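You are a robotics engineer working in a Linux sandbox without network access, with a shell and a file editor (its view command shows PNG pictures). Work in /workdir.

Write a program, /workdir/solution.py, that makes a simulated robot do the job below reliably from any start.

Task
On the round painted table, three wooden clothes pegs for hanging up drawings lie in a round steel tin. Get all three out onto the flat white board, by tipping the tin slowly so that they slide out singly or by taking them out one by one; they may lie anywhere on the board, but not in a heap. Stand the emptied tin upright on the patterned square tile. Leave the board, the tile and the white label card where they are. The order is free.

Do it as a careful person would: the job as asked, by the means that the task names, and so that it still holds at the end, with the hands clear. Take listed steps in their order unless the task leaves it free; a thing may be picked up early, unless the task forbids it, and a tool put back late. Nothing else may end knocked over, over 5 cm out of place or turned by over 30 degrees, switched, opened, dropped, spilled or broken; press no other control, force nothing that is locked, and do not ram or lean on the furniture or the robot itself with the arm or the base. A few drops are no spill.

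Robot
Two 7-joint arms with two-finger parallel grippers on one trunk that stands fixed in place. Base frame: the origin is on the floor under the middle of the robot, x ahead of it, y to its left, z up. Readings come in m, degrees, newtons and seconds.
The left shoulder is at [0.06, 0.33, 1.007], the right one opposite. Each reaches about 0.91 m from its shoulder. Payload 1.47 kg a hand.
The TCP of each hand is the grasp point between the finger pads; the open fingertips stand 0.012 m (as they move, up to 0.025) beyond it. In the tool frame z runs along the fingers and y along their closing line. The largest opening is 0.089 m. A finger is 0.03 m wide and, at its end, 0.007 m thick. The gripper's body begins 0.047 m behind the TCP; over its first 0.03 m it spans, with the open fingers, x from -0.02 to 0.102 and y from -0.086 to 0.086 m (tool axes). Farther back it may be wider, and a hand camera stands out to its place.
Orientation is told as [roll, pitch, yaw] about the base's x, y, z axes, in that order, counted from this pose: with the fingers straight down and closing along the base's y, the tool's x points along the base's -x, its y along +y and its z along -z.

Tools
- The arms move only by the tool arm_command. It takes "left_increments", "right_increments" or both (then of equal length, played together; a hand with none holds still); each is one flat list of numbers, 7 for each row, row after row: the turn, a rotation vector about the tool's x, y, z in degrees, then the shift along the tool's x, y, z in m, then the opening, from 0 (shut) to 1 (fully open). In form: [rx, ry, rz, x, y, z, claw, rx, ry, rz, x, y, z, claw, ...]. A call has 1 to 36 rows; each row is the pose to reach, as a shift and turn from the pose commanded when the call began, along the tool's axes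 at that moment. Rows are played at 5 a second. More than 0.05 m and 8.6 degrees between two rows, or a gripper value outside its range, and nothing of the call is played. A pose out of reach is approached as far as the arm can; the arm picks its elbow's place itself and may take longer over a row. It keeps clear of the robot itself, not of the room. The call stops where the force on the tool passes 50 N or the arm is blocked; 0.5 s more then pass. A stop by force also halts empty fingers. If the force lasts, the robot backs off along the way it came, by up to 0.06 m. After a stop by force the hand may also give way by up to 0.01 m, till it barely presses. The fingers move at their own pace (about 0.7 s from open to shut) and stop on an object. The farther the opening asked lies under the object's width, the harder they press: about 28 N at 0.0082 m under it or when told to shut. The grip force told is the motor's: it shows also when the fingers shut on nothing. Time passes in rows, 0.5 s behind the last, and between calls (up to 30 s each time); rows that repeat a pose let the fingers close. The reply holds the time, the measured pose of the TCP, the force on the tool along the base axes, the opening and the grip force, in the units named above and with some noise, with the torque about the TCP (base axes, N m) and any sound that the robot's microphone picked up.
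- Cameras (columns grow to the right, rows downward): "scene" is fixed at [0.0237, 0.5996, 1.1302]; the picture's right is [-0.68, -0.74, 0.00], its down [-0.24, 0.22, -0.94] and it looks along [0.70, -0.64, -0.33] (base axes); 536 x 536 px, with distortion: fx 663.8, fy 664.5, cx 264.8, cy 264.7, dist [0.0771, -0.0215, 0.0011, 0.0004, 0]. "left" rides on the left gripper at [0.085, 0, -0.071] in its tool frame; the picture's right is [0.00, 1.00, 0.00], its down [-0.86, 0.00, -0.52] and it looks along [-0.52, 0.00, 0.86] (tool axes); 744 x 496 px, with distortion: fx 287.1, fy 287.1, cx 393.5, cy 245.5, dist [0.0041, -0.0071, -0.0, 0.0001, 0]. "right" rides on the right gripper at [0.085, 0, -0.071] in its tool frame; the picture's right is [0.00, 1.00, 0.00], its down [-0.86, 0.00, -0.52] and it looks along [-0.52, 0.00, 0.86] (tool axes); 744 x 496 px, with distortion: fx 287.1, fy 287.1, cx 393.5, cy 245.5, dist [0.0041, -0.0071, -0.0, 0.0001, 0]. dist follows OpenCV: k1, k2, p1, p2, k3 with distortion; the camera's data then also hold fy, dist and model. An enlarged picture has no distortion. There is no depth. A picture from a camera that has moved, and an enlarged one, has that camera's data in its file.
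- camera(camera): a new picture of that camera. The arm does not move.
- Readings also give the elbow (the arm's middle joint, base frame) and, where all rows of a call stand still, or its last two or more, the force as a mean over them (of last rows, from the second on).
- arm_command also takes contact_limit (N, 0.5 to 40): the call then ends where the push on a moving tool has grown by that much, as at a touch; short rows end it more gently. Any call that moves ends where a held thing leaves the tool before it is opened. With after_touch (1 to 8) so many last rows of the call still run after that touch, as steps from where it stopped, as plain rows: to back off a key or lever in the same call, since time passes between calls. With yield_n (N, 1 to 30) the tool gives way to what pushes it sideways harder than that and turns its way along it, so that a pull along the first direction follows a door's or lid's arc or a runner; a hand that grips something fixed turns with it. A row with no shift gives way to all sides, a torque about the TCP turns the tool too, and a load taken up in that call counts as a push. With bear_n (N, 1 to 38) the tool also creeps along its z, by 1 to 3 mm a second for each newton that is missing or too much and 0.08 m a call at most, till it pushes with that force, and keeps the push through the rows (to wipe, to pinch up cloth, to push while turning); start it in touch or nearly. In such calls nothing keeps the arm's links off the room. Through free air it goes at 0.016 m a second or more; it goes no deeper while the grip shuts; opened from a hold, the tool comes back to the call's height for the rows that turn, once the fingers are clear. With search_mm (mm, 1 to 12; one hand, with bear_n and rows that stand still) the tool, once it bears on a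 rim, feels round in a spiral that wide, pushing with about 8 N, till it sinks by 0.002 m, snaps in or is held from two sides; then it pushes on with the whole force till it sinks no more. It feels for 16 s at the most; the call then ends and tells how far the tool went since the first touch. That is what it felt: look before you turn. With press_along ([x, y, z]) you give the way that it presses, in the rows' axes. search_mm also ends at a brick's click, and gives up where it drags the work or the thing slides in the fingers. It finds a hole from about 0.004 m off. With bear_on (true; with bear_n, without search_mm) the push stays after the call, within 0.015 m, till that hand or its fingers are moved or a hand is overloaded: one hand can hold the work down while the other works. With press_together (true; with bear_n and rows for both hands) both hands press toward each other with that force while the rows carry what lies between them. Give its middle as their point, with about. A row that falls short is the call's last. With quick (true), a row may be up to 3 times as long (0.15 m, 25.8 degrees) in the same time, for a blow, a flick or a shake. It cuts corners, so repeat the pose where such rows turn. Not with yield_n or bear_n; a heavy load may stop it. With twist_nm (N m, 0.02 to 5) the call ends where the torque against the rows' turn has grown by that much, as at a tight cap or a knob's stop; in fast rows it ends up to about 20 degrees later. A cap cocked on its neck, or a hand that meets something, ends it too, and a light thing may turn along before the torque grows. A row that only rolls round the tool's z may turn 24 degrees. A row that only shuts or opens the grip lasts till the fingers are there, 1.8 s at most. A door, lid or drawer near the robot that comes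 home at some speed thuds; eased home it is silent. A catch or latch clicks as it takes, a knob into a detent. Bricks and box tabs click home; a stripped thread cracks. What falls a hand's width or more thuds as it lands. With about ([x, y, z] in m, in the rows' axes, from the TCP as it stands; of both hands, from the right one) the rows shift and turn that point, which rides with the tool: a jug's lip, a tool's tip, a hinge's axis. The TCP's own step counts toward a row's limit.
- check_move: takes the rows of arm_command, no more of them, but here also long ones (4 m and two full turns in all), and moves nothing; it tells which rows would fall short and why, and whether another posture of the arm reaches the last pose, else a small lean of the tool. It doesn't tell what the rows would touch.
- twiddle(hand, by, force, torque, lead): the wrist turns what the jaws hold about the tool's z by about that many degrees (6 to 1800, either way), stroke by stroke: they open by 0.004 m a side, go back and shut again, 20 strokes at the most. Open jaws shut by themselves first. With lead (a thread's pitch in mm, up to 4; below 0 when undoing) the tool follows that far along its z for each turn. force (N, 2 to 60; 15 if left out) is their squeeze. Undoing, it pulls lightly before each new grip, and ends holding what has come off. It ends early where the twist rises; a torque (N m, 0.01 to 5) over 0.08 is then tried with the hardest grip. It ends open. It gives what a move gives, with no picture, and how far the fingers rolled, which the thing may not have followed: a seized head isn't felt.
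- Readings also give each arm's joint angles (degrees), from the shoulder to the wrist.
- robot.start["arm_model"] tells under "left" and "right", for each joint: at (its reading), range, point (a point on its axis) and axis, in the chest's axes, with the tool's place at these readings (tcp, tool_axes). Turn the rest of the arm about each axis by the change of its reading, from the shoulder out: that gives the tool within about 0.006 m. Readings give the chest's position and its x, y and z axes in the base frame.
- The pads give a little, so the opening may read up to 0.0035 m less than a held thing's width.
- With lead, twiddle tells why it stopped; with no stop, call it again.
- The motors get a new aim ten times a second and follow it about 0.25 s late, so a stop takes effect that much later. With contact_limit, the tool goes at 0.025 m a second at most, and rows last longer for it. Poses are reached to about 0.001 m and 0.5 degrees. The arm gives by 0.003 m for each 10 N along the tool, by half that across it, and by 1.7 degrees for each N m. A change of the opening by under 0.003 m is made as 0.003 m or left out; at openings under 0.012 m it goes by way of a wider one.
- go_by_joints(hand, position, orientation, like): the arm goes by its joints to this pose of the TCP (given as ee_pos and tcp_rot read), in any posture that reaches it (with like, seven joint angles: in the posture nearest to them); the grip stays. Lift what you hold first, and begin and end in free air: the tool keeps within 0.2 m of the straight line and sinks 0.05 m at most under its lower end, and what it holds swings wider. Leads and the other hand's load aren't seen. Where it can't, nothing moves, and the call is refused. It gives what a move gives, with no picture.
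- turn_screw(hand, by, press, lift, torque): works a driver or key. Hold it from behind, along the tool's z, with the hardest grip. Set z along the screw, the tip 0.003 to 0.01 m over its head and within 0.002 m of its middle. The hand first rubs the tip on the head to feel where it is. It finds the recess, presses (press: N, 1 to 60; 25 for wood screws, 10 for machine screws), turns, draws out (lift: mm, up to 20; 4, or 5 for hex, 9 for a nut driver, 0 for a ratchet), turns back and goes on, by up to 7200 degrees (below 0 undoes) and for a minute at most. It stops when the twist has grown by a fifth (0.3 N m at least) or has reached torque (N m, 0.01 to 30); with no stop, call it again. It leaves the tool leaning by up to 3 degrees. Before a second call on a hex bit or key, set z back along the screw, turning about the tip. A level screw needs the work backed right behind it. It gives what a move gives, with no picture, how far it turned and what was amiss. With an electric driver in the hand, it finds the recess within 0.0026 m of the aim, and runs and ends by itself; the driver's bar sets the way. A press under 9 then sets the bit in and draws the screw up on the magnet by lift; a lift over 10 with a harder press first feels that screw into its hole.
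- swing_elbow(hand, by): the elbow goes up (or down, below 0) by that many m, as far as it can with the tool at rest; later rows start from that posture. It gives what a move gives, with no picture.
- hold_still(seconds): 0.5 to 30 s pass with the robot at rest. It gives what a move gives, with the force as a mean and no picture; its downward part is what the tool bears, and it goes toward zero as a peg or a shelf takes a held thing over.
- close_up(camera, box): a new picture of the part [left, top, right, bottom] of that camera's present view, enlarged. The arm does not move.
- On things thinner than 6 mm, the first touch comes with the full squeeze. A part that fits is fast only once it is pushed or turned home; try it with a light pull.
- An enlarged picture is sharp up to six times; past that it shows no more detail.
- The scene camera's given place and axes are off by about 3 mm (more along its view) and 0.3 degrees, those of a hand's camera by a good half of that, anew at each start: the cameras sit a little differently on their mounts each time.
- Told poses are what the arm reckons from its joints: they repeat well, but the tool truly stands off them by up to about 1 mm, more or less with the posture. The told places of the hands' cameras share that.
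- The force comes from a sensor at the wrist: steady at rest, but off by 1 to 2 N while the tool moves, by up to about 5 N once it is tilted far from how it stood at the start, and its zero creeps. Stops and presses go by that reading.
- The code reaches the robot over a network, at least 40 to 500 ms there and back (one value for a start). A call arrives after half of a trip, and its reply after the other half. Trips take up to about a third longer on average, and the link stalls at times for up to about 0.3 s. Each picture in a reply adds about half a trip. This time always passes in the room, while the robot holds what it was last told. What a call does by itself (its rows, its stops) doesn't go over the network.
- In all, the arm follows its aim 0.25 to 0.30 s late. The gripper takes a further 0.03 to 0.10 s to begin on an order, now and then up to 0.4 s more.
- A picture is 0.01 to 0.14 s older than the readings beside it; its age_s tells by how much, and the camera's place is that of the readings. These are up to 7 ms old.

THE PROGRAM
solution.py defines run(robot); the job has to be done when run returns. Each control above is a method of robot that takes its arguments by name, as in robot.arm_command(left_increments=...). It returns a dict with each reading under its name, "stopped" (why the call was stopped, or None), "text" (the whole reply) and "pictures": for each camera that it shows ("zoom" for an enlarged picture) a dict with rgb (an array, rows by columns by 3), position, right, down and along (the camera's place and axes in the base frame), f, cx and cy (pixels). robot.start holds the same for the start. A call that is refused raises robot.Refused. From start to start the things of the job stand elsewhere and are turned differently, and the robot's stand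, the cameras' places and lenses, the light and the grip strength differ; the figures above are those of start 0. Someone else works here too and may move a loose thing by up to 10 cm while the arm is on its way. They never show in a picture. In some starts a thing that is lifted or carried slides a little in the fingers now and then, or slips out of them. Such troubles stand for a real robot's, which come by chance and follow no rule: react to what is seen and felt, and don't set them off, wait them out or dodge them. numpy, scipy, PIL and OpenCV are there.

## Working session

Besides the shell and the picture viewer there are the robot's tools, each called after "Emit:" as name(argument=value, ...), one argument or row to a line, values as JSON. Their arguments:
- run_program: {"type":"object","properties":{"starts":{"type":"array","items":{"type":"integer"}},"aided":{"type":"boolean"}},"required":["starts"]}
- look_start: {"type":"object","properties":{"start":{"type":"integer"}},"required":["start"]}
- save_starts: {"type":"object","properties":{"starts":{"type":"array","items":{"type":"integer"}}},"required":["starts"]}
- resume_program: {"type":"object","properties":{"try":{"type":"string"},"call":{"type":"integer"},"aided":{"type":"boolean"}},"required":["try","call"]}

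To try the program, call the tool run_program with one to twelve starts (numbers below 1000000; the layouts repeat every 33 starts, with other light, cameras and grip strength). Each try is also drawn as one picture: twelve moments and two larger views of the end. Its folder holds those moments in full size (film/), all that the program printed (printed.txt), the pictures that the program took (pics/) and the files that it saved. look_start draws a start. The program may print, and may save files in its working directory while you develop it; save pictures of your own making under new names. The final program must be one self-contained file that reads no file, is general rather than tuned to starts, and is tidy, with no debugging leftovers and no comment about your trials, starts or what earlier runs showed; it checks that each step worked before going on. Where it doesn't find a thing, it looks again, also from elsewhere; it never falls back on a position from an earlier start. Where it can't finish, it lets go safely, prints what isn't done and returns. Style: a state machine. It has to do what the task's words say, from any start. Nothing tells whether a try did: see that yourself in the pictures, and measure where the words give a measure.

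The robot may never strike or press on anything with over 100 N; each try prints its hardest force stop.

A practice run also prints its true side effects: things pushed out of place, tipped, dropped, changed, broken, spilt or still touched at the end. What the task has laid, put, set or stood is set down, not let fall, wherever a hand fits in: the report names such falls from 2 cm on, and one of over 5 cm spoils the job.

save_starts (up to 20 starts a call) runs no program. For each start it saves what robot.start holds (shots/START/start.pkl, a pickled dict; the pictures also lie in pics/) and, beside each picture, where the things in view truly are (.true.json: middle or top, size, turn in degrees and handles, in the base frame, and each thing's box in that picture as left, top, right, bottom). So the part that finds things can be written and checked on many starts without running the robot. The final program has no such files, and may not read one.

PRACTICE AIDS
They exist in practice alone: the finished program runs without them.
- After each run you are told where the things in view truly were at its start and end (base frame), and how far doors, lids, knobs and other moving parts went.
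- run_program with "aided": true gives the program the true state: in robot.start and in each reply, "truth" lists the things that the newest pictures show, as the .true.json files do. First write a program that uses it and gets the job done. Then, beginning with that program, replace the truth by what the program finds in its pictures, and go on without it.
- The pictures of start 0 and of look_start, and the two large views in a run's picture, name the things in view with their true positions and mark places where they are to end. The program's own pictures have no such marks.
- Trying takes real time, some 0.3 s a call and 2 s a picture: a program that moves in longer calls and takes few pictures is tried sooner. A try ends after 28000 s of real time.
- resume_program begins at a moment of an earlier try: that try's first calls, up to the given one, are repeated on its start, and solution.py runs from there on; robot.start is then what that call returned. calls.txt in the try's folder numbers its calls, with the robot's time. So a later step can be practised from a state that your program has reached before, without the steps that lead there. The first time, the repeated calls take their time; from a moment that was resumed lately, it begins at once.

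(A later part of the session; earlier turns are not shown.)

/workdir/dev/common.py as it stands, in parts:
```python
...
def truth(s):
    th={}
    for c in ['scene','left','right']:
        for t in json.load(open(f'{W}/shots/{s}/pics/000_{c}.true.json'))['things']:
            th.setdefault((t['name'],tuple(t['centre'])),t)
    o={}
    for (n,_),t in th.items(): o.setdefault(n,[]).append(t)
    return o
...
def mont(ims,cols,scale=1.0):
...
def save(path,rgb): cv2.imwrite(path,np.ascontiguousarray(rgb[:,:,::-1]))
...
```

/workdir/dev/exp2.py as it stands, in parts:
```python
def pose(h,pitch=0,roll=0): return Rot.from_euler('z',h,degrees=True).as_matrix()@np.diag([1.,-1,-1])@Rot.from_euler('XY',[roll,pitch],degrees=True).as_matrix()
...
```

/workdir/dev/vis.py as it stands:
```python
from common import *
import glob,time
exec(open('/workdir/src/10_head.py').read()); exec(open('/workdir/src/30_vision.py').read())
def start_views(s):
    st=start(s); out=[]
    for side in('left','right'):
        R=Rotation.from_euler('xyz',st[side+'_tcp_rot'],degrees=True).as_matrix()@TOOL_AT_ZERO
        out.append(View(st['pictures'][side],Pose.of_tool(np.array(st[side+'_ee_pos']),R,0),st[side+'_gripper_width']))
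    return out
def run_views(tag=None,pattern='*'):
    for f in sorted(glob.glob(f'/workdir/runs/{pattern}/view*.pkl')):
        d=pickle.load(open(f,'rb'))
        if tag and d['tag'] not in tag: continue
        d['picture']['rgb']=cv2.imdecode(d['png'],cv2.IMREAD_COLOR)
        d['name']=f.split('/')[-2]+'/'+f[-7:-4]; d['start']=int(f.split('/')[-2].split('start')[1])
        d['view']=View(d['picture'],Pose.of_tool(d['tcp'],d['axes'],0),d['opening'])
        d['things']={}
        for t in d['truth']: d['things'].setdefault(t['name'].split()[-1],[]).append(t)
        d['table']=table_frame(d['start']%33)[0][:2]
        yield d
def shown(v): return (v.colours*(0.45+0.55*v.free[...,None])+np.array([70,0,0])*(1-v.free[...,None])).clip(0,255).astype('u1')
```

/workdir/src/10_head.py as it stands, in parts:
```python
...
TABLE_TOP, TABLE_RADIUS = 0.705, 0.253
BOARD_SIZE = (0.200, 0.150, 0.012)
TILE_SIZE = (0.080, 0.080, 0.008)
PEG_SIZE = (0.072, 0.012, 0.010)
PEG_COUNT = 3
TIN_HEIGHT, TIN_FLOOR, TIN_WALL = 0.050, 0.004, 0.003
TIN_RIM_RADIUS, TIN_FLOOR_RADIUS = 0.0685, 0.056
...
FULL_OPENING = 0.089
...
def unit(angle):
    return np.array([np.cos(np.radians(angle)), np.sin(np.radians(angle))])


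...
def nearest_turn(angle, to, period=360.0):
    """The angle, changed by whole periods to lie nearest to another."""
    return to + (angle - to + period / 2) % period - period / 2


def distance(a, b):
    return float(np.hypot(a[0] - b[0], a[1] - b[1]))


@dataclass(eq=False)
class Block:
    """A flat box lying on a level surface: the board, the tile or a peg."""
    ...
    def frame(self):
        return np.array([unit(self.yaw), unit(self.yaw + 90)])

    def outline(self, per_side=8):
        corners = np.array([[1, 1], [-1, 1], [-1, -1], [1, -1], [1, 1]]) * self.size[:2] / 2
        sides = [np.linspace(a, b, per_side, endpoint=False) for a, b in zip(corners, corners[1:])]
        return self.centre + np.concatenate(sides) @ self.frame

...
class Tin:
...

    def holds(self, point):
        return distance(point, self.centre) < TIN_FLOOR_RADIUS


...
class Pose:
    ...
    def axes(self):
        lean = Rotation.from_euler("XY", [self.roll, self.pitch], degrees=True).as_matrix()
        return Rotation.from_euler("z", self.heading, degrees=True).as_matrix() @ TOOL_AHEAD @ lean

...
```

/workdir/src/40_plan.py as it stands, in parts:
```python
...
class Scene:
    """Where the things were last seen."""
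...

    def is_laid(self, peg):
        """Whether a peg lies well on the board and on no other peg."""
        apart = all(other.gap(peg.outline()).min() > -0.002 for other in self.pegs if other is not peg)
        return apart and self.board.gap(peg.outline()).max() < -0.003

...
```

View /workdir/pics/m.png

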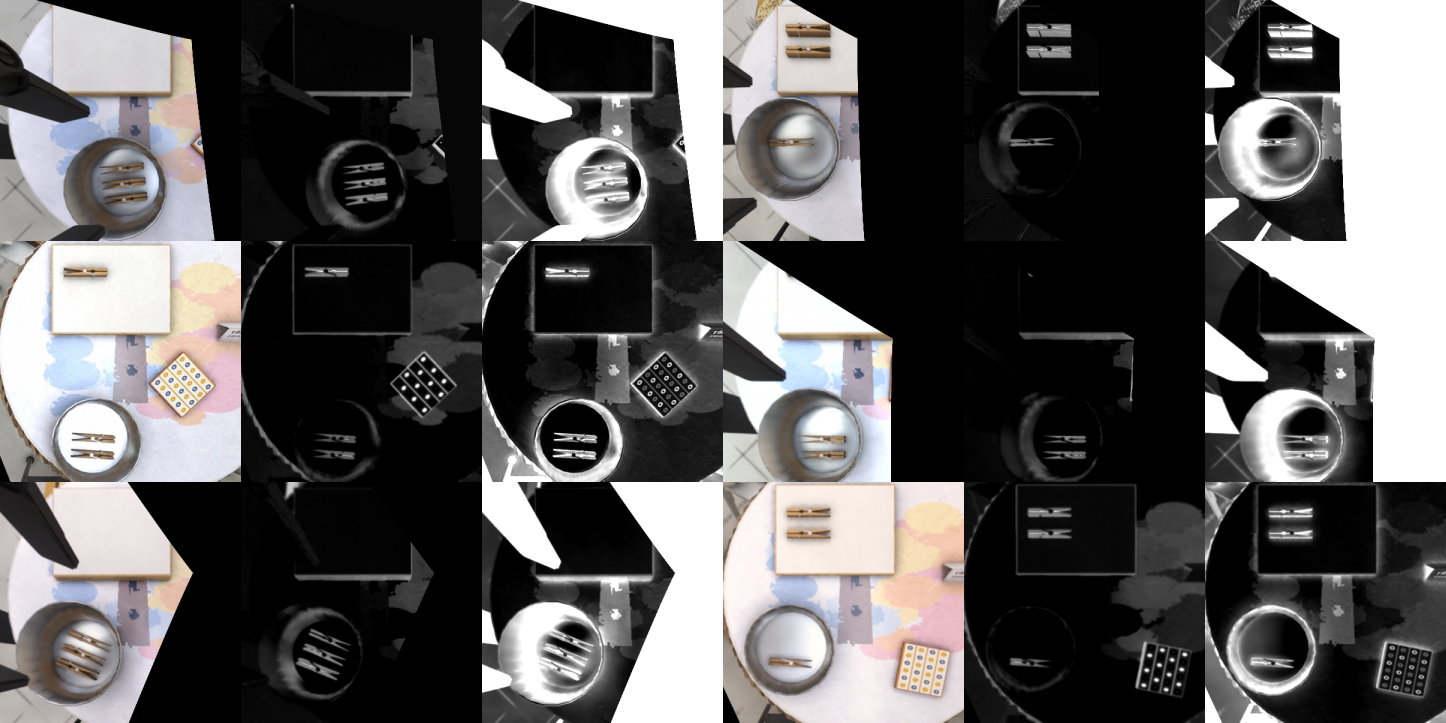

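```bash
cd /workdir; cat > src/30_vision.py <<'E'


# ---------------------------------------------------------------- seeing

class View:
    """A picture of a hand's camera, and which part of it the hand leaves free."""

    def __init__(self, picture, pose, opening):
        self.position = np.array(picture["position"], float)
        self.axes = np.array([picture["right"], picture["down"], picture["along"]], float)
        self.focal = picture["f"], picture.get("fy", picture["f"])
        self.middle = picture["cx"], picture["cy"]
        self.distortion = picture.get("dist", np.zeros(5))
        self.colours = picture["rgb"].astype(np.float32)
        self.free = np.ones(self.colours.shape[:2], np.float32)
        inner, drawn_back = opening / 2 - 0.001, 0.013 * (opening / FULL_OPENING) ** 2
        profile = (inner, drawn_back), (inner + 0.012, drawn_back), (inner + 0.025, 0.05), (0.1, 0.1), (inner, 0.1)
        for side in (-1, 1):
            finger = [(x, side * y, -back) for x in (-0.018, 0.018) for y, back in profile]
            self.free[self.covered_by(pose.tip + np.array(finger) @ pose.axes.T)] = 0

    def project(self, points):
        """The column and row of points; far outside the picture for those the camera cannot see."""
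        right, down, along = np.moveaxis((points - self.position) @ self.axes.T, -1, 0)
        ahead = along > 0.25 * np.hypot(right, down)
        x, y = (value / np.where(ahead, along, 1.0) for value in (right, down))
        k1, k2, p1, p2, k3 = self.distortion
        r2 = np.minimum(x * x + y * y, 3.0)
        gain = 1 + r2 * (k1 + r2 * (k2 + r2 * k3))
        column = self.middle[0] + self.focal[0] * (x * gain + 2 * p1 * x * y + p2 * (r2 + 2 * x * x))
        row = self.middle[1] + self.focal[1] * (y * gain + 2 * p2 * x * y + p1 * (r2 + 2 * y * y))
        return np.where(ahead[..., None], np.stack([column, row], axis=-1), -1e4).astype(np.float32)

    def sample(self, image, points):
        """What an image of this view shows at a two-dimensional array of points."""
        return cv2.remap(image, self.project(points), None, cv2.INTER_LINEAR)

    def covered_by(self, *bodies):
        """The pixels within the convex hull of some sets of points."""
        pixels = self.project(np.concatenate(bodies))
        pixels = pixels[pixels[:, 0] > -1e4]
        mask = np.zeros(self.free.shape, np.uint8)
        if len(pixels) > 2:
            cv2.fillConvexPoly(mask, cv2.convexHull(np.round(pixels).astype(np.int32)), 1)
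        return mask > 0


class Edges:
    """The edges of a view, redrawn as from straight above for all that lies at one height.

    Each place holds a strength of up to 1 and the doubled direction, as its cosine and sine.
    """
    FAINT = 0.15

    def __init__(self, view, centre, reach, step, height):
        places = grid(centre, reach, step / 2)
        points = at_level(places, height)
        seen = cv2.erode(view.sample(view.free, points), np.ones((5, 5))) > 0.99
        smooth = cv2.GaussianBlur(np.log(view.sample(view.colours, points) + 30), (0, 0), 0.7)
        field = ((cv2.Sobel(smooth, -1, 1, 0) + 1j * cv2.Sobel(smooth, -1, 0, 1)) ** 2).sum(axis=2)
        field *= seen / (np.abs(field) + self.FAINT)
        layers = np.dstack([field.real, field.imag, np.abs(field), seen]).astype(np.float32)
        self.cos, self.sin, self.strength, self.seen = cv2.split(cv2.GaussianBlur(layers, (0, 0), 1.2)[::2, ::2])
        self.places, self.step = places[::2, ::2], step

    def mean(self, layer, offsets, weights=1.0):
        """For each place, the weighted mean of a layer at some offsets from it."""
        half = int(np.abs(offsets).max() / self.step) + 2
        kernel = np.zeros((2 * half + 1,) * 2, np.float32)
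        corner, rest = np.divmod(offsets / self.step + half, 1)
        for shift in product((0, 1), repeat=2):
            columns, rows = (corner + shift).astype(int).T
            np.add.at(kernel, (rows, columns), weights * np.where(shift, rest, 1 - rest).prod(axis=1))
        return cv2.filter2D(layer, -1, kernel / len(offsets), borderType=cv2.BORDER_CONSTANT)

    def match(self, outline):
        """For each place, how well what is seen of a closed outline laid there runs along edges."""
        tangent = (np.roll(outline, -1, axis=0) - np.roll(outline, 1, axis=0)) @ [1, 1j]
        normal = -(tangent / np.abs(tangent)) ** 2
        found = self.mean(self.cos, outline, normal.real) + self.mean(self.sin, outline, normal.imag)
        return found / np.maximum(self.mean(self.seen, outline), 0.55)

    def busy(self, radius):
        """For each place, how thickly edges lie in a disc around it."""
        disc = grid(np.zeros(2), radius, self.step).reshape(-1, 2)
        disc = disc[np.linalg.norm(disc, axis=1) <= radius]
        return self.mean(self.strength, disc) / np.maximum(self.mean(self.seen, disc), 0.4)

    def summit(self, scores, near, within):
        """The best score within some distance of a point, and its place to a fraction of the grid."""
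        scores = np.where(np.linalg.norm(self.places - near, axis=-1) <= within, scores, 0)
        index = np.unravel_index(scores.argmax(), scores.shape)
        around = tuple(slice(max(i - 2, 0), i + 3) for i in index)
        weights = np.maximum(scores[around] - 0.85 * scores[index], 0)[..., None] + 1e-9
        return float(scores[index]), (weights * self.places[around]).sum(axis=(0, 1)) / weights.sum()


def find_table(views, near, within):
    """The middle of the round table top, or None."""
    found = []
    for view in views:
        edges = Edges(view, near, within + TABLE_RADIUS, 0.005, TABLE_TOP)
        found.append(edges.summit(edges.match(circle(TABLE_RADIUS)), near, within))
    score, centre = max(found, key=lambda each: each[0])
    return centre if accept('table',score,0.48) else None


def find_tin(view, near, within, tile):
    """The upright tin, on the table or on the tile, by the circles of its rim and floor; or None."""
    found = []
    for foot in (TABLE_TOP,) if tile is None else (TABLE_TOP, tile.top):
        rim, floor = (Edges(view, near, within + 0.08, 0.002, foot + up) for up in (TIN_HEIGHT, TIN_FLOOR))
        scores = 0.65 * rim.match(circle(TIN_RIM_RADIUS)) + 0.35 * floor.match(circle(TIN_FLOOR_RADIUS))
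        if tile is not None:
            gap = tile.gap(rim.places)
            scores *= gap > -0.005 if foot == TABLE_TOP else gap < 0.04
        found.append((*rim.summit(scores, near, within), foot))
    score, centre, foot = max(found, key=lambda each: each[0])
    return Tin(centre, foot) if accept('tin',score,0.38) else None


def find_block(view, size, near, within, patterned):
    """A flat box on the table whose top is either patterned or plain; or None."""
    edges = Edges(view, near, within + 0.6 * np.hypot(*size[:2]), 0.002 if patterned else 0.003, TABLE_TOP + size[2])
    busy = edges.busy(0.42 * size[1])
    fit = np.minimum(busy / 0.6, 1) if patterned else 1 - 0.6 * busy
    found = []
    for yaw in np.arange(0, 90, 4) if size[0] == size[1] else np.arange(0, 180, 2):
        scores = fit * edges.match(Block(np.zeros(2), yaw, size).outline(80))
        found.append((*edges.summit(scores, near, within), yaw))
    score, centre, yaw = max(found, key=lambda each: each[0])
    return Block(centre, float(yaw), size) if accept('tile' if patterned else 'board',score,0.42) else None


class Wood:
    """How much each pixel of a view looks like a peg's wood, leaving out what else is brown."""
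    PARTS = ((-0.034, 0.0, -0.005, 0.005), (0.0, 0.034, -0.005, 0.005),
             (-0.030, 0.030, -0.013, -0.008), (-0.030, 0.030, 0.008, 0.013),
             (-0.048, -0.039, -0.005, 0.005), (0.039, 0.048, -0.005, 0.005))

    def __init__(self, view, scene):
        self.view, self.scene = view, scene
        table = view.covered_by(at_level(scene.table + circle(TABLE_RADIUS - 0.002), TABLE_TOP + 0.005))
        self.known = view.free * (table & ~self.borders() & ~self.tin_wall())
        white = np.percentile(view.colours[table & (view.free > 0)], 85, axis=0)
        red, green, blue = cv2.split(np.log((view.colours + 10) / (white + 10)).astype(np.float32))
        brown = np.sqrt(np.maximum(red - blue, 0) * np.maximum(-green, 0))
        self.wood = np.clip((brown - 0.2) / 0.25, 0, 1)
        self.probes = np.array([list(product(np.linspace(x0, x1, 10), np.linspace(y0, y1, 4)))
                                for x0, x1, y0, y1 in self.PARTS]).reshape(-1, 2)

    def borders(self):
        mask = np.zeros(self.view.free.shape, bool)
        for block in (self.scene.board, self.scene.tile):
            if block is not None and not (block is self.scene.tile and self.scene.tin_hides_tile()):
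                outer, inner = block.grown(0.002).outline(), block.grown(-0.004).outline()
                mask |= (self.view.covered_by(at_level(outer, block.foot), at_level(outer, block.top))
                         & ~self.view.covered_by(at_level(inner, block.top)))
        return mask

    def tin_wall(self):
        tin = self.scene.tin

        def disc(radius, height):
            return at_level(tin.centre + circle(radius), height)

        body = self.view.covered_by(disc(TIN_RIM_RADIUS + 0.003, tin.top), disc(TIN_FLOOR_RADIUS + 0.006, tin.foot))
        floor = self.view.covered_by(disc(TIN_FLOOR_RADIUS, tin.floor), disc(TIN_FLOOR_RADIUS + 0.001, tin.floor + 0.01))
        return body & ~(floor & self.view.covered_by(disc(TIN_RIM_RADIUS - 0.003, tin.top)))

    def layers(self, near):
        """Known wood and all that is known, blurred by about a millimetre around a point."""
        blur = 0.001 * self.view.focal[0] / np.linalg.norm(at_level(near, TABLE_TOP) - self.view.position)
        return cv2.GaussianBlur(np.dstack([self.wood * self.known, self.known]), (0, 0), blur)

    def scores(self, layers, centres, yaw):
        """How much pegs at some places are wood in both halves, with none beside or beyond them."""
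        places = centres[:, None] + self.probes @ np.array([unit(yaw), unit(yaw + 90)])
        points = at_level(places, self.scene.support(centres)[:, None] + 0.6 * PEG_SIZE[2])
        wood, known = self.view.sample(layers, points).reshape(len(centres), len(self.PARTS), -1, 2).mean(axis=2).T
        back, front, right, left, behind, ahead = wood / np.maximum(known, 0.6)
        halves = 0.7 * np.minimum(back, front) + 0.3 * np.maximum(back, front)
        return halves - 0.45 * (right + left) - 0.45 * (behind + ahead)

    def best_peg(self, near, within):
        layers = self.layers(near)
        places = grid(near, within, 0.003)
        woody = self.view.sample(layers, at_level(places, TABLE_TOP + 0.011))[..., 0] > 0.4
        places = places[ndimage.binary_dilation(woody) & (np.linalg.norm(places - near, axis=-1) < within)]
        if not len(places):
            return None
        yaws = np.arange(0, 180, 6)
        scores = np.array([self.scores(layers, places[:30000], yaw) for yaw in yaws])
        turn, place = np.unravel_index(scores.argmax(), scores.shape)
        first = np.array([*places[place], yaws[turn]])
        fit = optimize.minimize(lambda x: -self.scores(layers, x[None, :2], x[2])[0], first, method="Nelder-Mead",
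                                options=dict(initial_simplex=first + np.eye(4, 3) * [0.002, 0.002, 3], maxfev=150))
        centre = fit.x[:2]
        return Block(centre, fit.x[2], PEG_SIZE, float(self.scene.support(centre))) if accept('peg',-fit.fun,0.25) else None

    def leave_out(self, peg):
        outline = peg.grown(0.001).outline()
        self.known[self.view.covered_by(at_level(outline, peg.foot), at_level(outline, peg.top))] = 0


def find_pegs(view, scene, near, within):
    """The pegs around a point, the plainest first."""
    wood, pegs = Wood(view, scene), []
    while len(pegs) < PEG_LIMIT and (peg := wood.best_peg(near, within)):
        pegs.append(peg)
        wood.leave_out(peg)
    return pegs


PEG_LIMIT = PEG_COUNT
SCORES = []
def accept(name, score, least):
    SCORES.append((name, round(float(score), 2)))
    return score > least
E
python - <<'E'
p='/workdir/src/10_head.py'; s=open(p).read()
s=s.replace('''@dataclass(eq=False)
class Block:''','''def circle(radius, count=240):
    return radius * unit(np.arange(count) * 360 / count).T


def grid(centre, reach, step):
    steps = step * np.arange(-round(reach / step), round(reach / step) + 1)
    return centre + np.stack(np.meshgrid(steps, steps), axis=-1)


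def at_level(places, height):
    return np.concatenate([places, np.broadcast_to(height, places.shape[:-1])[..., None]], axis=-1)


@dataclass(eq=False)
class Block:''')
s=s.replace('''    def outline(self, per_side=8):''','''    def grown(self, margin):
        return replace(self, size=(self.size[0] + 2 * margin, self.size[1] + 2 * margin, self.size[2]))

    def outline(self, per_side=8):''')
s=s.replace('''    def holds(self, point):
        return distance(point, self.centre) < TIN_FLOOR_RADIUS
''','''    def holds(self, places):
        return np.linalg.norm(places - self.centre, axis=-1) < TIN_FLOOR_RADIUS
''')
open(p,'w').write(s)
p='/workdir/src/40_plan.py'; s=open(p).read()
s=s.replace('''    def is_laid(self, peg):''','''    def support(self, places):
        """The height of what a peg at some places would lie on."""
        height = np.full(places.shape[:-1], TABLE_TOP)
        for block in filter(None, (self.board, self.tile)):
            height = np.where(block.gap(places) < 0, block.top, height)
        return np.where(self.tin.holds(places), self.tin.floor, height)

    def tin_hides_tile(self):
        return self.tile is not None and distance(self.tin.centre, self.tile.centre) < TIN_RIM_RADIUS

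    def is_laid(self, peg):''')
open(p,'w').write(s)
p='/workdir/dev/vis.py'; s=open(p).read()
s=s.replace("exec(open('/workdir/src/30_vision.py').read())","exec(open('/workdir/src/20_hand.py').read()); exec(open('/workdir/src/30_vision.py').read()); exec(open('/workdir/src/40_plan.py').read())")
s+='''
def true_scene(d):
    th=d['things']; T=truth(d['start']%33); g=lambda k,n:(th.get(k) or T[n])[0]
    b,t,n=g('panel','primed panel'),g('tile','painted tile'),g('bath','ultrasonic bath')
    return Scene(d['table'],Block(np.array(b['centre'][:2]),b['yaw'],BOARD_SIZE),Block(np.array(t['centre'][:2]),t['yaw'],TILE_SIZE),Tin(np.array(n['centre'][:2]),n['centre'][2]-.025),
        tuple(Block(np.array(p['centre'][:2]),p['yaw'],PEG_SIZE,p['centre'][2]-.005) for p in th.get('peg',[])))
def peg_err(p,true):
    if not true: return (99,99,99)
    t=min(true,key=lambda t:distance(t.centre,p.centre)); e=t.frame@(p.centre-t.centre)*1e3
    if t.frame[0,0]<0: e=-e
    return (round(e[0],1),round(e[1],1),round(nearest_turn(p.yaw-t.yaw,0,180),1))
def draw(v,sc,pegs=None):
    im=v.colours.astype('u1').copy()
    def poly(P,c): cv2.polylines(im,[np.round(v.project(P)*8).astype(np.int32)],True,c,1,cv2.LINE_AA,3)
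    for b in filter(None,(sc.board,sc.tile)): poly(at_level(b.outline(),b.top),(0,160,0))
    if sc.tin: poly(at_level(sc.tin.centre+circle(TIN_RIM_RADIUS),sc.tin.top),(255,0,0))
    for p in (sc.pegs if pegs is None else pegs): poly(at_level(p.grown(.002).outline(),p.foot+.006),(0,0,255))
    return im
'''
open(p,'w').write(s)
E
cd dev; cat > t_survey.py <<'E'
from vis import *
import vis,sys
vis.PEG_LIMIT=4
for i,d in enumerate(run_views(['survey'],sys.argv[1])):
    if i%int(sys.argv[2]): continue
    v=d['view']; T=true_scene(d); SCORES.clear(); t0=time.time(); sc=Scene()
    sc.table=find_table([v],d['table'],.05)
    sc.board=find_block(v,BOARD_SIZE,sc.table,.2,False)
    sc.tile=find_block(v,TILE_SIZE,sc.table,.22,True); tile=sc.tile; sc.tile=sc.tile or T.tile
    sc.tin=find_tin(v,sc.table,.22,sc.tile); t1=time.time()
    sc.pegs=find_pegs(v,sc,sc.table,.25)
    e=lambda a,b:'-' if a is None else round(distance(a.centre,b.centre)*1e3)
    print(d['name'],' '.join(f'{n[:2]}{s}' for n,s in SCORES),'err',e(sc.board,T.board),e(tile,T.tile),e(sc.tin,T.tin),round((sc.tin.foot-T.tin.foot)*1e3),' '.join('%.0f,%.0f,%.0f'%peg_err(p,T.pegs) for p in sc.pegs),f'{t1-t0:.1f}+{time.time()-t1:.1f}s')
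E
python t_survey.py '00[67]*' 3
```

```text
006_start29/003 ta0.77 bo0.69 ti0.72 ti0.64 pe0.61 pe0.55 pe0.48 pe0.23 err 2 2 2 0 9,-2,-0 10,-2,1 15,-1,-1 1.9+3.0s
006_start29/012 ta0.76 bo0.55 ti0.71 ti0.65 pe0.75 pe0.75 pe0.75 pe0.23 err 1 2 2 0 2,-0,-0 2,-0,0 2,-1,-0 1.9+3.7s
007_start0/006 ta0.75 bo0.65 ti0.77 ti0.65 pe0.73 pe0.49 pe0.4 pe0.19 err 3 3 3 0 -0,2,-0 1,2,-0 3,2,0 2.1+2.2s
007_start0/014 ta0.74 bo0.57 ti0.77 ti0.65 pe0.73 pe0.74 pe0.72 pe0.19 err 3 3 3 0 -0,2,-0 0,2,-0 -0,1,0 2.1+2.4s
007_start1/006 ta0.78 bo0.64 ti0.71 ti0.62 pe0.75 pe0.38 pe0.33 pe0.18 err 3 4 3 0 1,3,-0 -12,2,-0 -12,1,-0 2.1+2.1s
007_start1/016 ta0.77 bo0.56 ti0.38 ti0.67 pe0.76 pe0.76 pe0.73 pe0.21 err 4 - 2 0 1,2,-0 1,3,0 0,3,-0 2.1+1.7s
007_start10/009 ta0.69 bo0.58 ti0.7 ti0.68 pe0.77 pe0.77 pe0.46 pe0.23 err 2 4 3 0 0,-1,0 1,-0,0 -4,-2,0 2.0+5.8s
007_start10/018 ta0.66 bo0.55 ti0.38 ti0.61 pe0.77 pe0.78 pe0.77 pe0.35 err 2 - 3 0 1,-0,0 0,-1,-0 1,-1,0 155,139,-48 2.5+6.0s
007_start11/009 ta0.74 bo0.62 ti0.76 ti0.65 pe0.75 pe0.75 pe0.6 pe0.2 err 1 2 1 0 -2,0,0 -3,0,-0 -7,-0,-0 2.2+2.6s
007_start11/019 ta0.73 bo0.59 ti0.39 ti0.67 pe0.76 pe0.76 pe0.76 pe0.19 err 1 - 3 0 -3,0,0 -3,1,0 -2,0,-0 2.1+2.8s
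007_start2/009 ta0.7 bo0.6 ti0.74 ti0.63 pe0.72 pe0.72 pe0.64 pe0.2 err 0 1 1 0 2,1,0 2,-0,0 3,-0,-0 2.2+3.9s
007_start3/003 ta0.7 bo0.69 ti0.74 ti0.67 pe0.5 pe0.57 pe0.44 pe0.23 err 1 2 1 0 -5,-1,0 -4,-1,-0 -6,-1,-0 2.3+2.3s
007_start3/011 ta0.7 bo0.59 ti0.74 ti0.65 pe0.75 pe0.75 pe0.49 pe0.22 err 1 2 1 0 -1,0,0 -1,0,0 -4,-0,-0 2.1+2.8s
007_start4/003 ta0.76 bo0.7 ti0.71 ti0.64 pe0.48 pe0.4 pe0.38 pe0.22 err 3 2 4 0 -3,-0,0 -13,0,2 -15,0,2 2.2+2.8s
007_start4/011 ta0.75 bo0.59 ti0.71 ti0.63 pe0.78 pe0.75 pe0.38 pe0.21 err 4 2 4 0 3,2,0 2,1,0 -17,-1,2 2.2+2.7s
007_start5/003 ta0.72 bo0.66 ti0.67 ti0.62 pe0.37 pe0.29 pe0.21 err 4 3 4 0 16,-4,0 19,-4,1 2.1+0.6s
007_start5/012 ta0.73 bo0.53 ti0.67 ti0.61 pe0.64 pe0.62 pe0.58 pe0.18 err 4 4 4 0 3,-3,-0 5,-3,-0 6,-3,-0 2.1+1.1s
007_start6/006 ta0.78 bo0.62 ti0.67 ti0.66 pe0.77 pe0.33 pe0.24 err 2 2 2 0 -0,2,-0 -18,0,-4 2.0+1.0s
007_start6/016 ta0.74 bo0.54 ti0.38 ti0.6 pe0.77 pe0.78 pe0.75 pe0.43 err 2 - 2 0 0,2,-0 0,2,0 0,2,-0 166,147,-68 2.1+1.6s
007_start7/009 ta0.75 bo0.61 ti0.75 ti0.67 pe0.76 pe0.77 pe0.61 pe0.27 err 3 4 2 0 0,1,0 1,2,-0 -3,2,0 206,-74,-54 2.2+3.5s
007_start8/003 ta0.71 bo0.7 ti0.72 ti0.63 pe0.52 pe0.41 pe0.45 pe0.23 err 3 2 3 0 -1,2,-0 -4,2,-0 -3,2,0 2.2+4.2s
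007_start8/012 ta0.71 bo0.57 ti0.71 ti0.64 pe0.75 pe0.75 pe0.73 pe0.27 err 4 2 3 0 1,3,-0 1,4,0 1,3,-0 42,-112,-10 2.2+4.6s
007_start9/003 ta0.75 bo0.7 ti0.68 ti0.71 pe0.57 pe0.5 pe0.47 pe0.22 err 1 1 1 0 -4,-0,-0 -7,-0,-0 -16,-0,2 2.4+2.1s
007_start9/012 ta0.74 bo0.58 ti0.69 ti0.71 pe0.74 pe0.75 pe0.71 pe0.22 err 1 1 1 0 -0,0,-0 -0,0,-0 -1,0,-0 2.2+2.2s
```

```bash
cd /workdir/dev; cat > t_show.py <<'E'
from vis import *
import vis,sys
vis.PEG_LIMIT=4
ims=[]
for name in sys.argv[1:]:
    run,n=name.split('/')
    d=next(d for d in run_views(None,run) if d['name']==name); v=d['view']; sc=true_scene(d)
    SCORES.clear(); pegs=find_pegs(v,sc,sc.table,.25); print(name,SCORES)
    w=Wood(v,sc); m=np.dstack([w.wood*255,w.wood*255*w.known,w.wood*255*w.known+(1-w.known)*60]).clip(0,255).astype('u1')
    ims+=[draw(v,sc,pegs)[:,100:650],m[:,100:650]]
save('/workdir/pics/m.png',mont(ims,2 if len(ims)<5 else 4,1.2 if len(ims)<5 else .8))
E
python t_show.py 007_start5/003 007_start6/016
```

```text
007_start5/003 [('peg', 0.37), ('peg', 0.33), ('peg', 0.29), ('peg', 0.3)]
007_start6/016 [('peg', 0.78), ('peg', 0.75), ('peg', 0.77), ('peg', 0.4)]
```

View /workdir/pics/m.png

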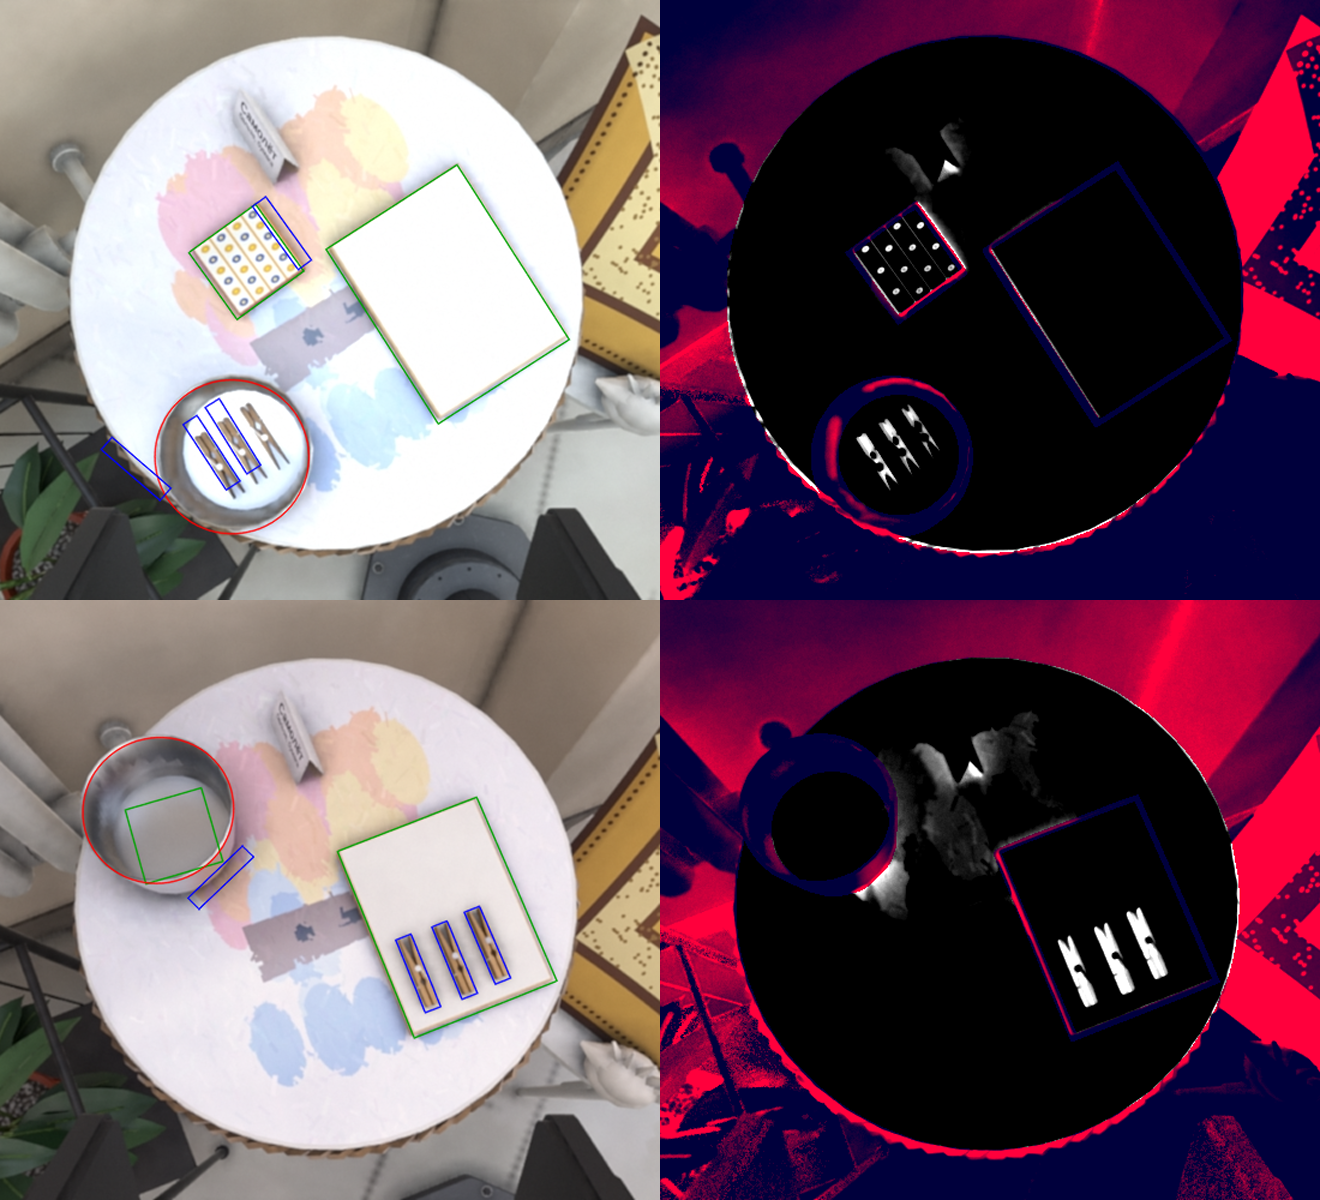

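```bash
cd /workdir; python - <<'E'
p='/workdir/src/30_vision.py'; s=open(p).read()
a=s.index("class Wood:"); b=s.index("    def borders(self):")
s=s[:a]+'''class Wood:
    """Where a view shows a peg's wood: warm in hue and sharply darker than what lies close by.

    The other brown things are left out: the edges of board and tile, and the tin's shiny wall.
    """
    PARTS = ((-0.034, 0.0, -0.005, 0.005), (0.0, 0.034, -0.005, 0.005),
             (-0.030, 0.030, -0.013, -0.008), (-0.030, 0.030, 0.008, 0.013),
             (-0.048, -0.039, -0.005, 0.005), (0.039, 0.048, -0.005, 0.005))

    def __init__(self, view, scene, near):
        self.view, self.scene = view, scene
        self.millimetre = 0.001 * view.focal[0] / np.linalg.norm(at_level(near, TABLE_TOP) - view.position)
        table = view.covered_by(at_level(scene.table + circle(TABLE_RADIUS - 0.006), TABLE_TOP))
        self.known = view.free * (table & ~self.borders() & ~self.tin_wall())
        white = np.percentile(view.colours[table & (view.free > 0)], 85, axis=0)
        red, _, blue = cv2.split(np.log((view.colours + 10) / (white + 10)).astype(np.float32))
        darker = cv2.dilate(np.where(self.known > 0, blue, -9), self.disc(15)) - blue
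        warmer = cv2.GaussianBlur(red - blue, (0, 0), 0.7 * self.millimetre)
        wood = np.clip((darker - 0.3) / 0.25, 0, 1) * np.clip((warmer - 0.06) / 0.12, 0, 1) * self.known
        self.wood = cv2.morphologyEx(wood, cv2.MORPH_CLOSE, self.disc(6))
        self.probes = np.array([list(product(np.linspace(x0, x1, 10), np.linspace(y0, y1, 4)))
                                for x0, x1, y0, y1 in self.PARTS]).reshape(-1, 2)

    def disc(self, millimetres):
        return cv2.getStructuringElement(cv2.MORPH_ELLIPSE, (int(millimetres * self.millimetre) | 1,) * 2)

'''+s[b:]
a=s.index("    def layers(self, near):"); b=s.index("    def scores(self, layers")
s=s[:a]+s[b:]
s=s.replace("        layers = self.layers(near)\n","        layers = cv2.GaussianBlur(np.dstack([self.wood * self.known, self.known]), (0, 0), self.millimetre)\n")
s=s.replace("wood, pegs = Wood(view, scene), []","wood, pegs = Wood(view, scene, near), []")
open(p,'w').write(s)
E
sed -i 's/w=Wood(v,sc)/w=Wood(v,sc,sc.table)/' dev/t_show.py; cd dev; python t_show.py 007_start5/003 007_start6/016;  python t_survey.py '00[67]*' 3
```

```text
007_start5/003 [('peg', 0.51), ('peg', 0.47), ('peg', 0.39), ('peg', 0.22)]
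007_start6/016 [('peg', 0.8), ('peg', 0.75), ('peg', 0.79), ('peg', 0.18)]
006_start29/003 ta0.77 bo0.69 ti0.72 ti0.64 pe0.71 pe0.68 pe0.62 pe0.27 err 2 2 2 0 9,-2,-0 9,-2,0 10,-2,1 175,1,-5 2.2+1.9s
006_start29/012 ta0.76 bo0.55 ti0.71 ti0.65 pe0.82 pe0.8 pe0.82 pe0.29 err 1 2 2 0 2,-0,-1 2,-0,-0 2,-0,-0 206,135,43 2.1+2.1s
007_start0/006 ta0.75 bo0.65 ti0.77 ti0.65 pe0.81 pe0.68 pe0.62 pe0.31 err 3 3 3 0 -0,2,-0 2,2,-0 4,2,0 168,71,38 2.3+1.9s
007_start0/014 ta0.74 bo0.57 ti0.77 ti0.65 pe0.84 pe0.83 pe0.83 pe0.31 err 3 3 3 0 -1,2,-0 -1,1,0 0,2,-0 134,218,-72 2.2+2.1s
007_start1/006 ta0.78 bo0.64 ti0.71 ti0.62 pe0.81 pe0.56 pe0.58 pe0.26 err 3 4 3 0 1,3,0 -4,1,0 -5,2,0 168,4,-31 2.1+1.7s
007_start1/016 ta0.77 bo0.56 ti0.38 ti0.67 pe0.81 pe0.81 pe0.78 pe0.2 err 4 - 2 0 2,3,0 2,3,-0 1,3,0 2.1+0.8s
007_start10/009 ta0.69 bo0.58 ti0.7 ti0.68 pe0.82 pe0.82 pe0.65 pe0.34 err 2 4 3 0 2,-0,0 2,0,0 -5,-2,0 234,79,-66 2.2+2.2s
007_start10/018 ta0.66 bo0.55 ti0.38 ti0.61 pe0.85 pe0.82 pe0.82 pe0.25 err 2 - 3 0 0,-1,0 2,-1,0 1,0,0 230,18,-60 2.1+0.8s
007_start11/009 ta0.74 bo0.62 ti0.76 ti0.65 pe0.81 pe0.82 pe0.75 pe0.31 err 1 2 1 0 -2,0,0 -3,1,0 -7,0,-0 158,-32,-63 2.2+2.2s
007_start11/019 ta0.73 bo0.59 ti0.39 ti0.67 pe0.81 pe0.84 pe0.81 pe0.26 err 1 - 3 0 -2,0,0 -2,0,0 -2,1,0 229,18,-88 2.0+0.9s
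007_start2/009 ta0.7 bo0.6 ti0.74 ti0.63 pe0.86 pe0.84 pe0.77 pe0.32 err 0 1 1 0 2,0,-0 2,1,0 5,-0,-1 137,122,-42 2.1+2.2s
007_start3/003 ta0.7 bo0.69 ti0.74 ti0.67 pe0.66 pe0.62 pe0.71 pe0.33 err 1 2 1 0 -6,-1,0 -8,-1,0 -4,-1,-0 200,-6,46 2.2+1.8s
007_start3/011 ta0.7 bo0.59 ti0.74 ti0.65 pe0.8 pe0.81 pe0.68 pe0.32 err 1 2 1 0 -0,1,0 -0,0,-0 -6,-0,-0 198,-2,45 2.0+1.8s
007_start4/003 ta0.76 bo0.7 ti0.71 ti0.64 pe0.59 pe0.61 pe0.5 pe0.27 err 3 2 4 0 -5,0,0 -4,0,0 -12,0,0 224,-8,35 2.0+1.8s
007_start4/011 ta0.75 bo0.59 ti0.71 ti0.63 pe0.82 pe0.81 pe0.52 pe0.26 err 4 2 4 0 4,2,0 3,2,0 -14,-0,2 207,8,-27 2.1+1.9s
007_start5/003 ta0.72 bo0.66 ti0.67 ti0.62 pe0.51 pe0.47 pe0.36 pe0.19 err 4 3 4 0 13,-4,-0 16,-4,0 20,-5,-2 2.1+0.9s
007_start5/012 ta0.73 bo0.53 ti0.67 ti0.61 pe0.77 pe0.75 pe0.72 pe0.17 err 4 4 4 0 5,-3,-0 5,-3,-0 4,-3,-0 2.1+1.4s
007_start6/006 ta0.78 bo0.62 ti0.67 ti0.66 pe0.8 pe0.55 pe0.46 pe0.21 err 2 2 2 0 1,3,0 -4,-0,-0 -8,1,-1 2.1+1.3s
007_start6/016 ta0.74 bo0.54 ti0.38 ti0.6 pe0.79 pe0.8 pe0.75 pe0.18 err 2 - 2 0 1,3,-0 1,3,-0 2,2,-0 2.2+0.9s
007_start7/009 ta0.75 bo0.61 ti0.75 ti0.67 pe0.81 pe0.81 pe0.75 pe0.31 err 3 4 2 0 1,2,-0 1,2,-0 -3,2,0 206,-74,-54 2.2+1.9s
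007_start8/003 ta0.71 bo0.7 ti0.72 ti0.63 pe0.72 pe0.6 pe0.67 pe0.31 err 3 2 3 0 -2,2,-0 -5,2,-0 -4,2,0 180,-22,42 2.0+2.0s
007_start8/012 ta0.71 bo0.57 ti0.71 ti0.64 pe0.82 pe0.82 pe0.84 pe0.3 err 4 2 3 0 1,4,0 2,4,0 1,4,0 185,96,38 2.0+2.3s
007_start9/003 ta0.75 bo0.7 ti0.68 ti0.71 pe0.7 pe0.65 pe0.57 pe0.26 err 1 1 1 0 -5,-0,-0 -5,-0,0 -9,-0,0 226,12,8 2.0+1.8s
007_start9/012 ta0.74 bo0.58 ti0.69 ti0.71 pe0.77 pe0.79 pe0.78 pe0.24 err 1 1 1 0 -0,1,0 1,1,-0 -0,0,-0 2.2+2.0s
```

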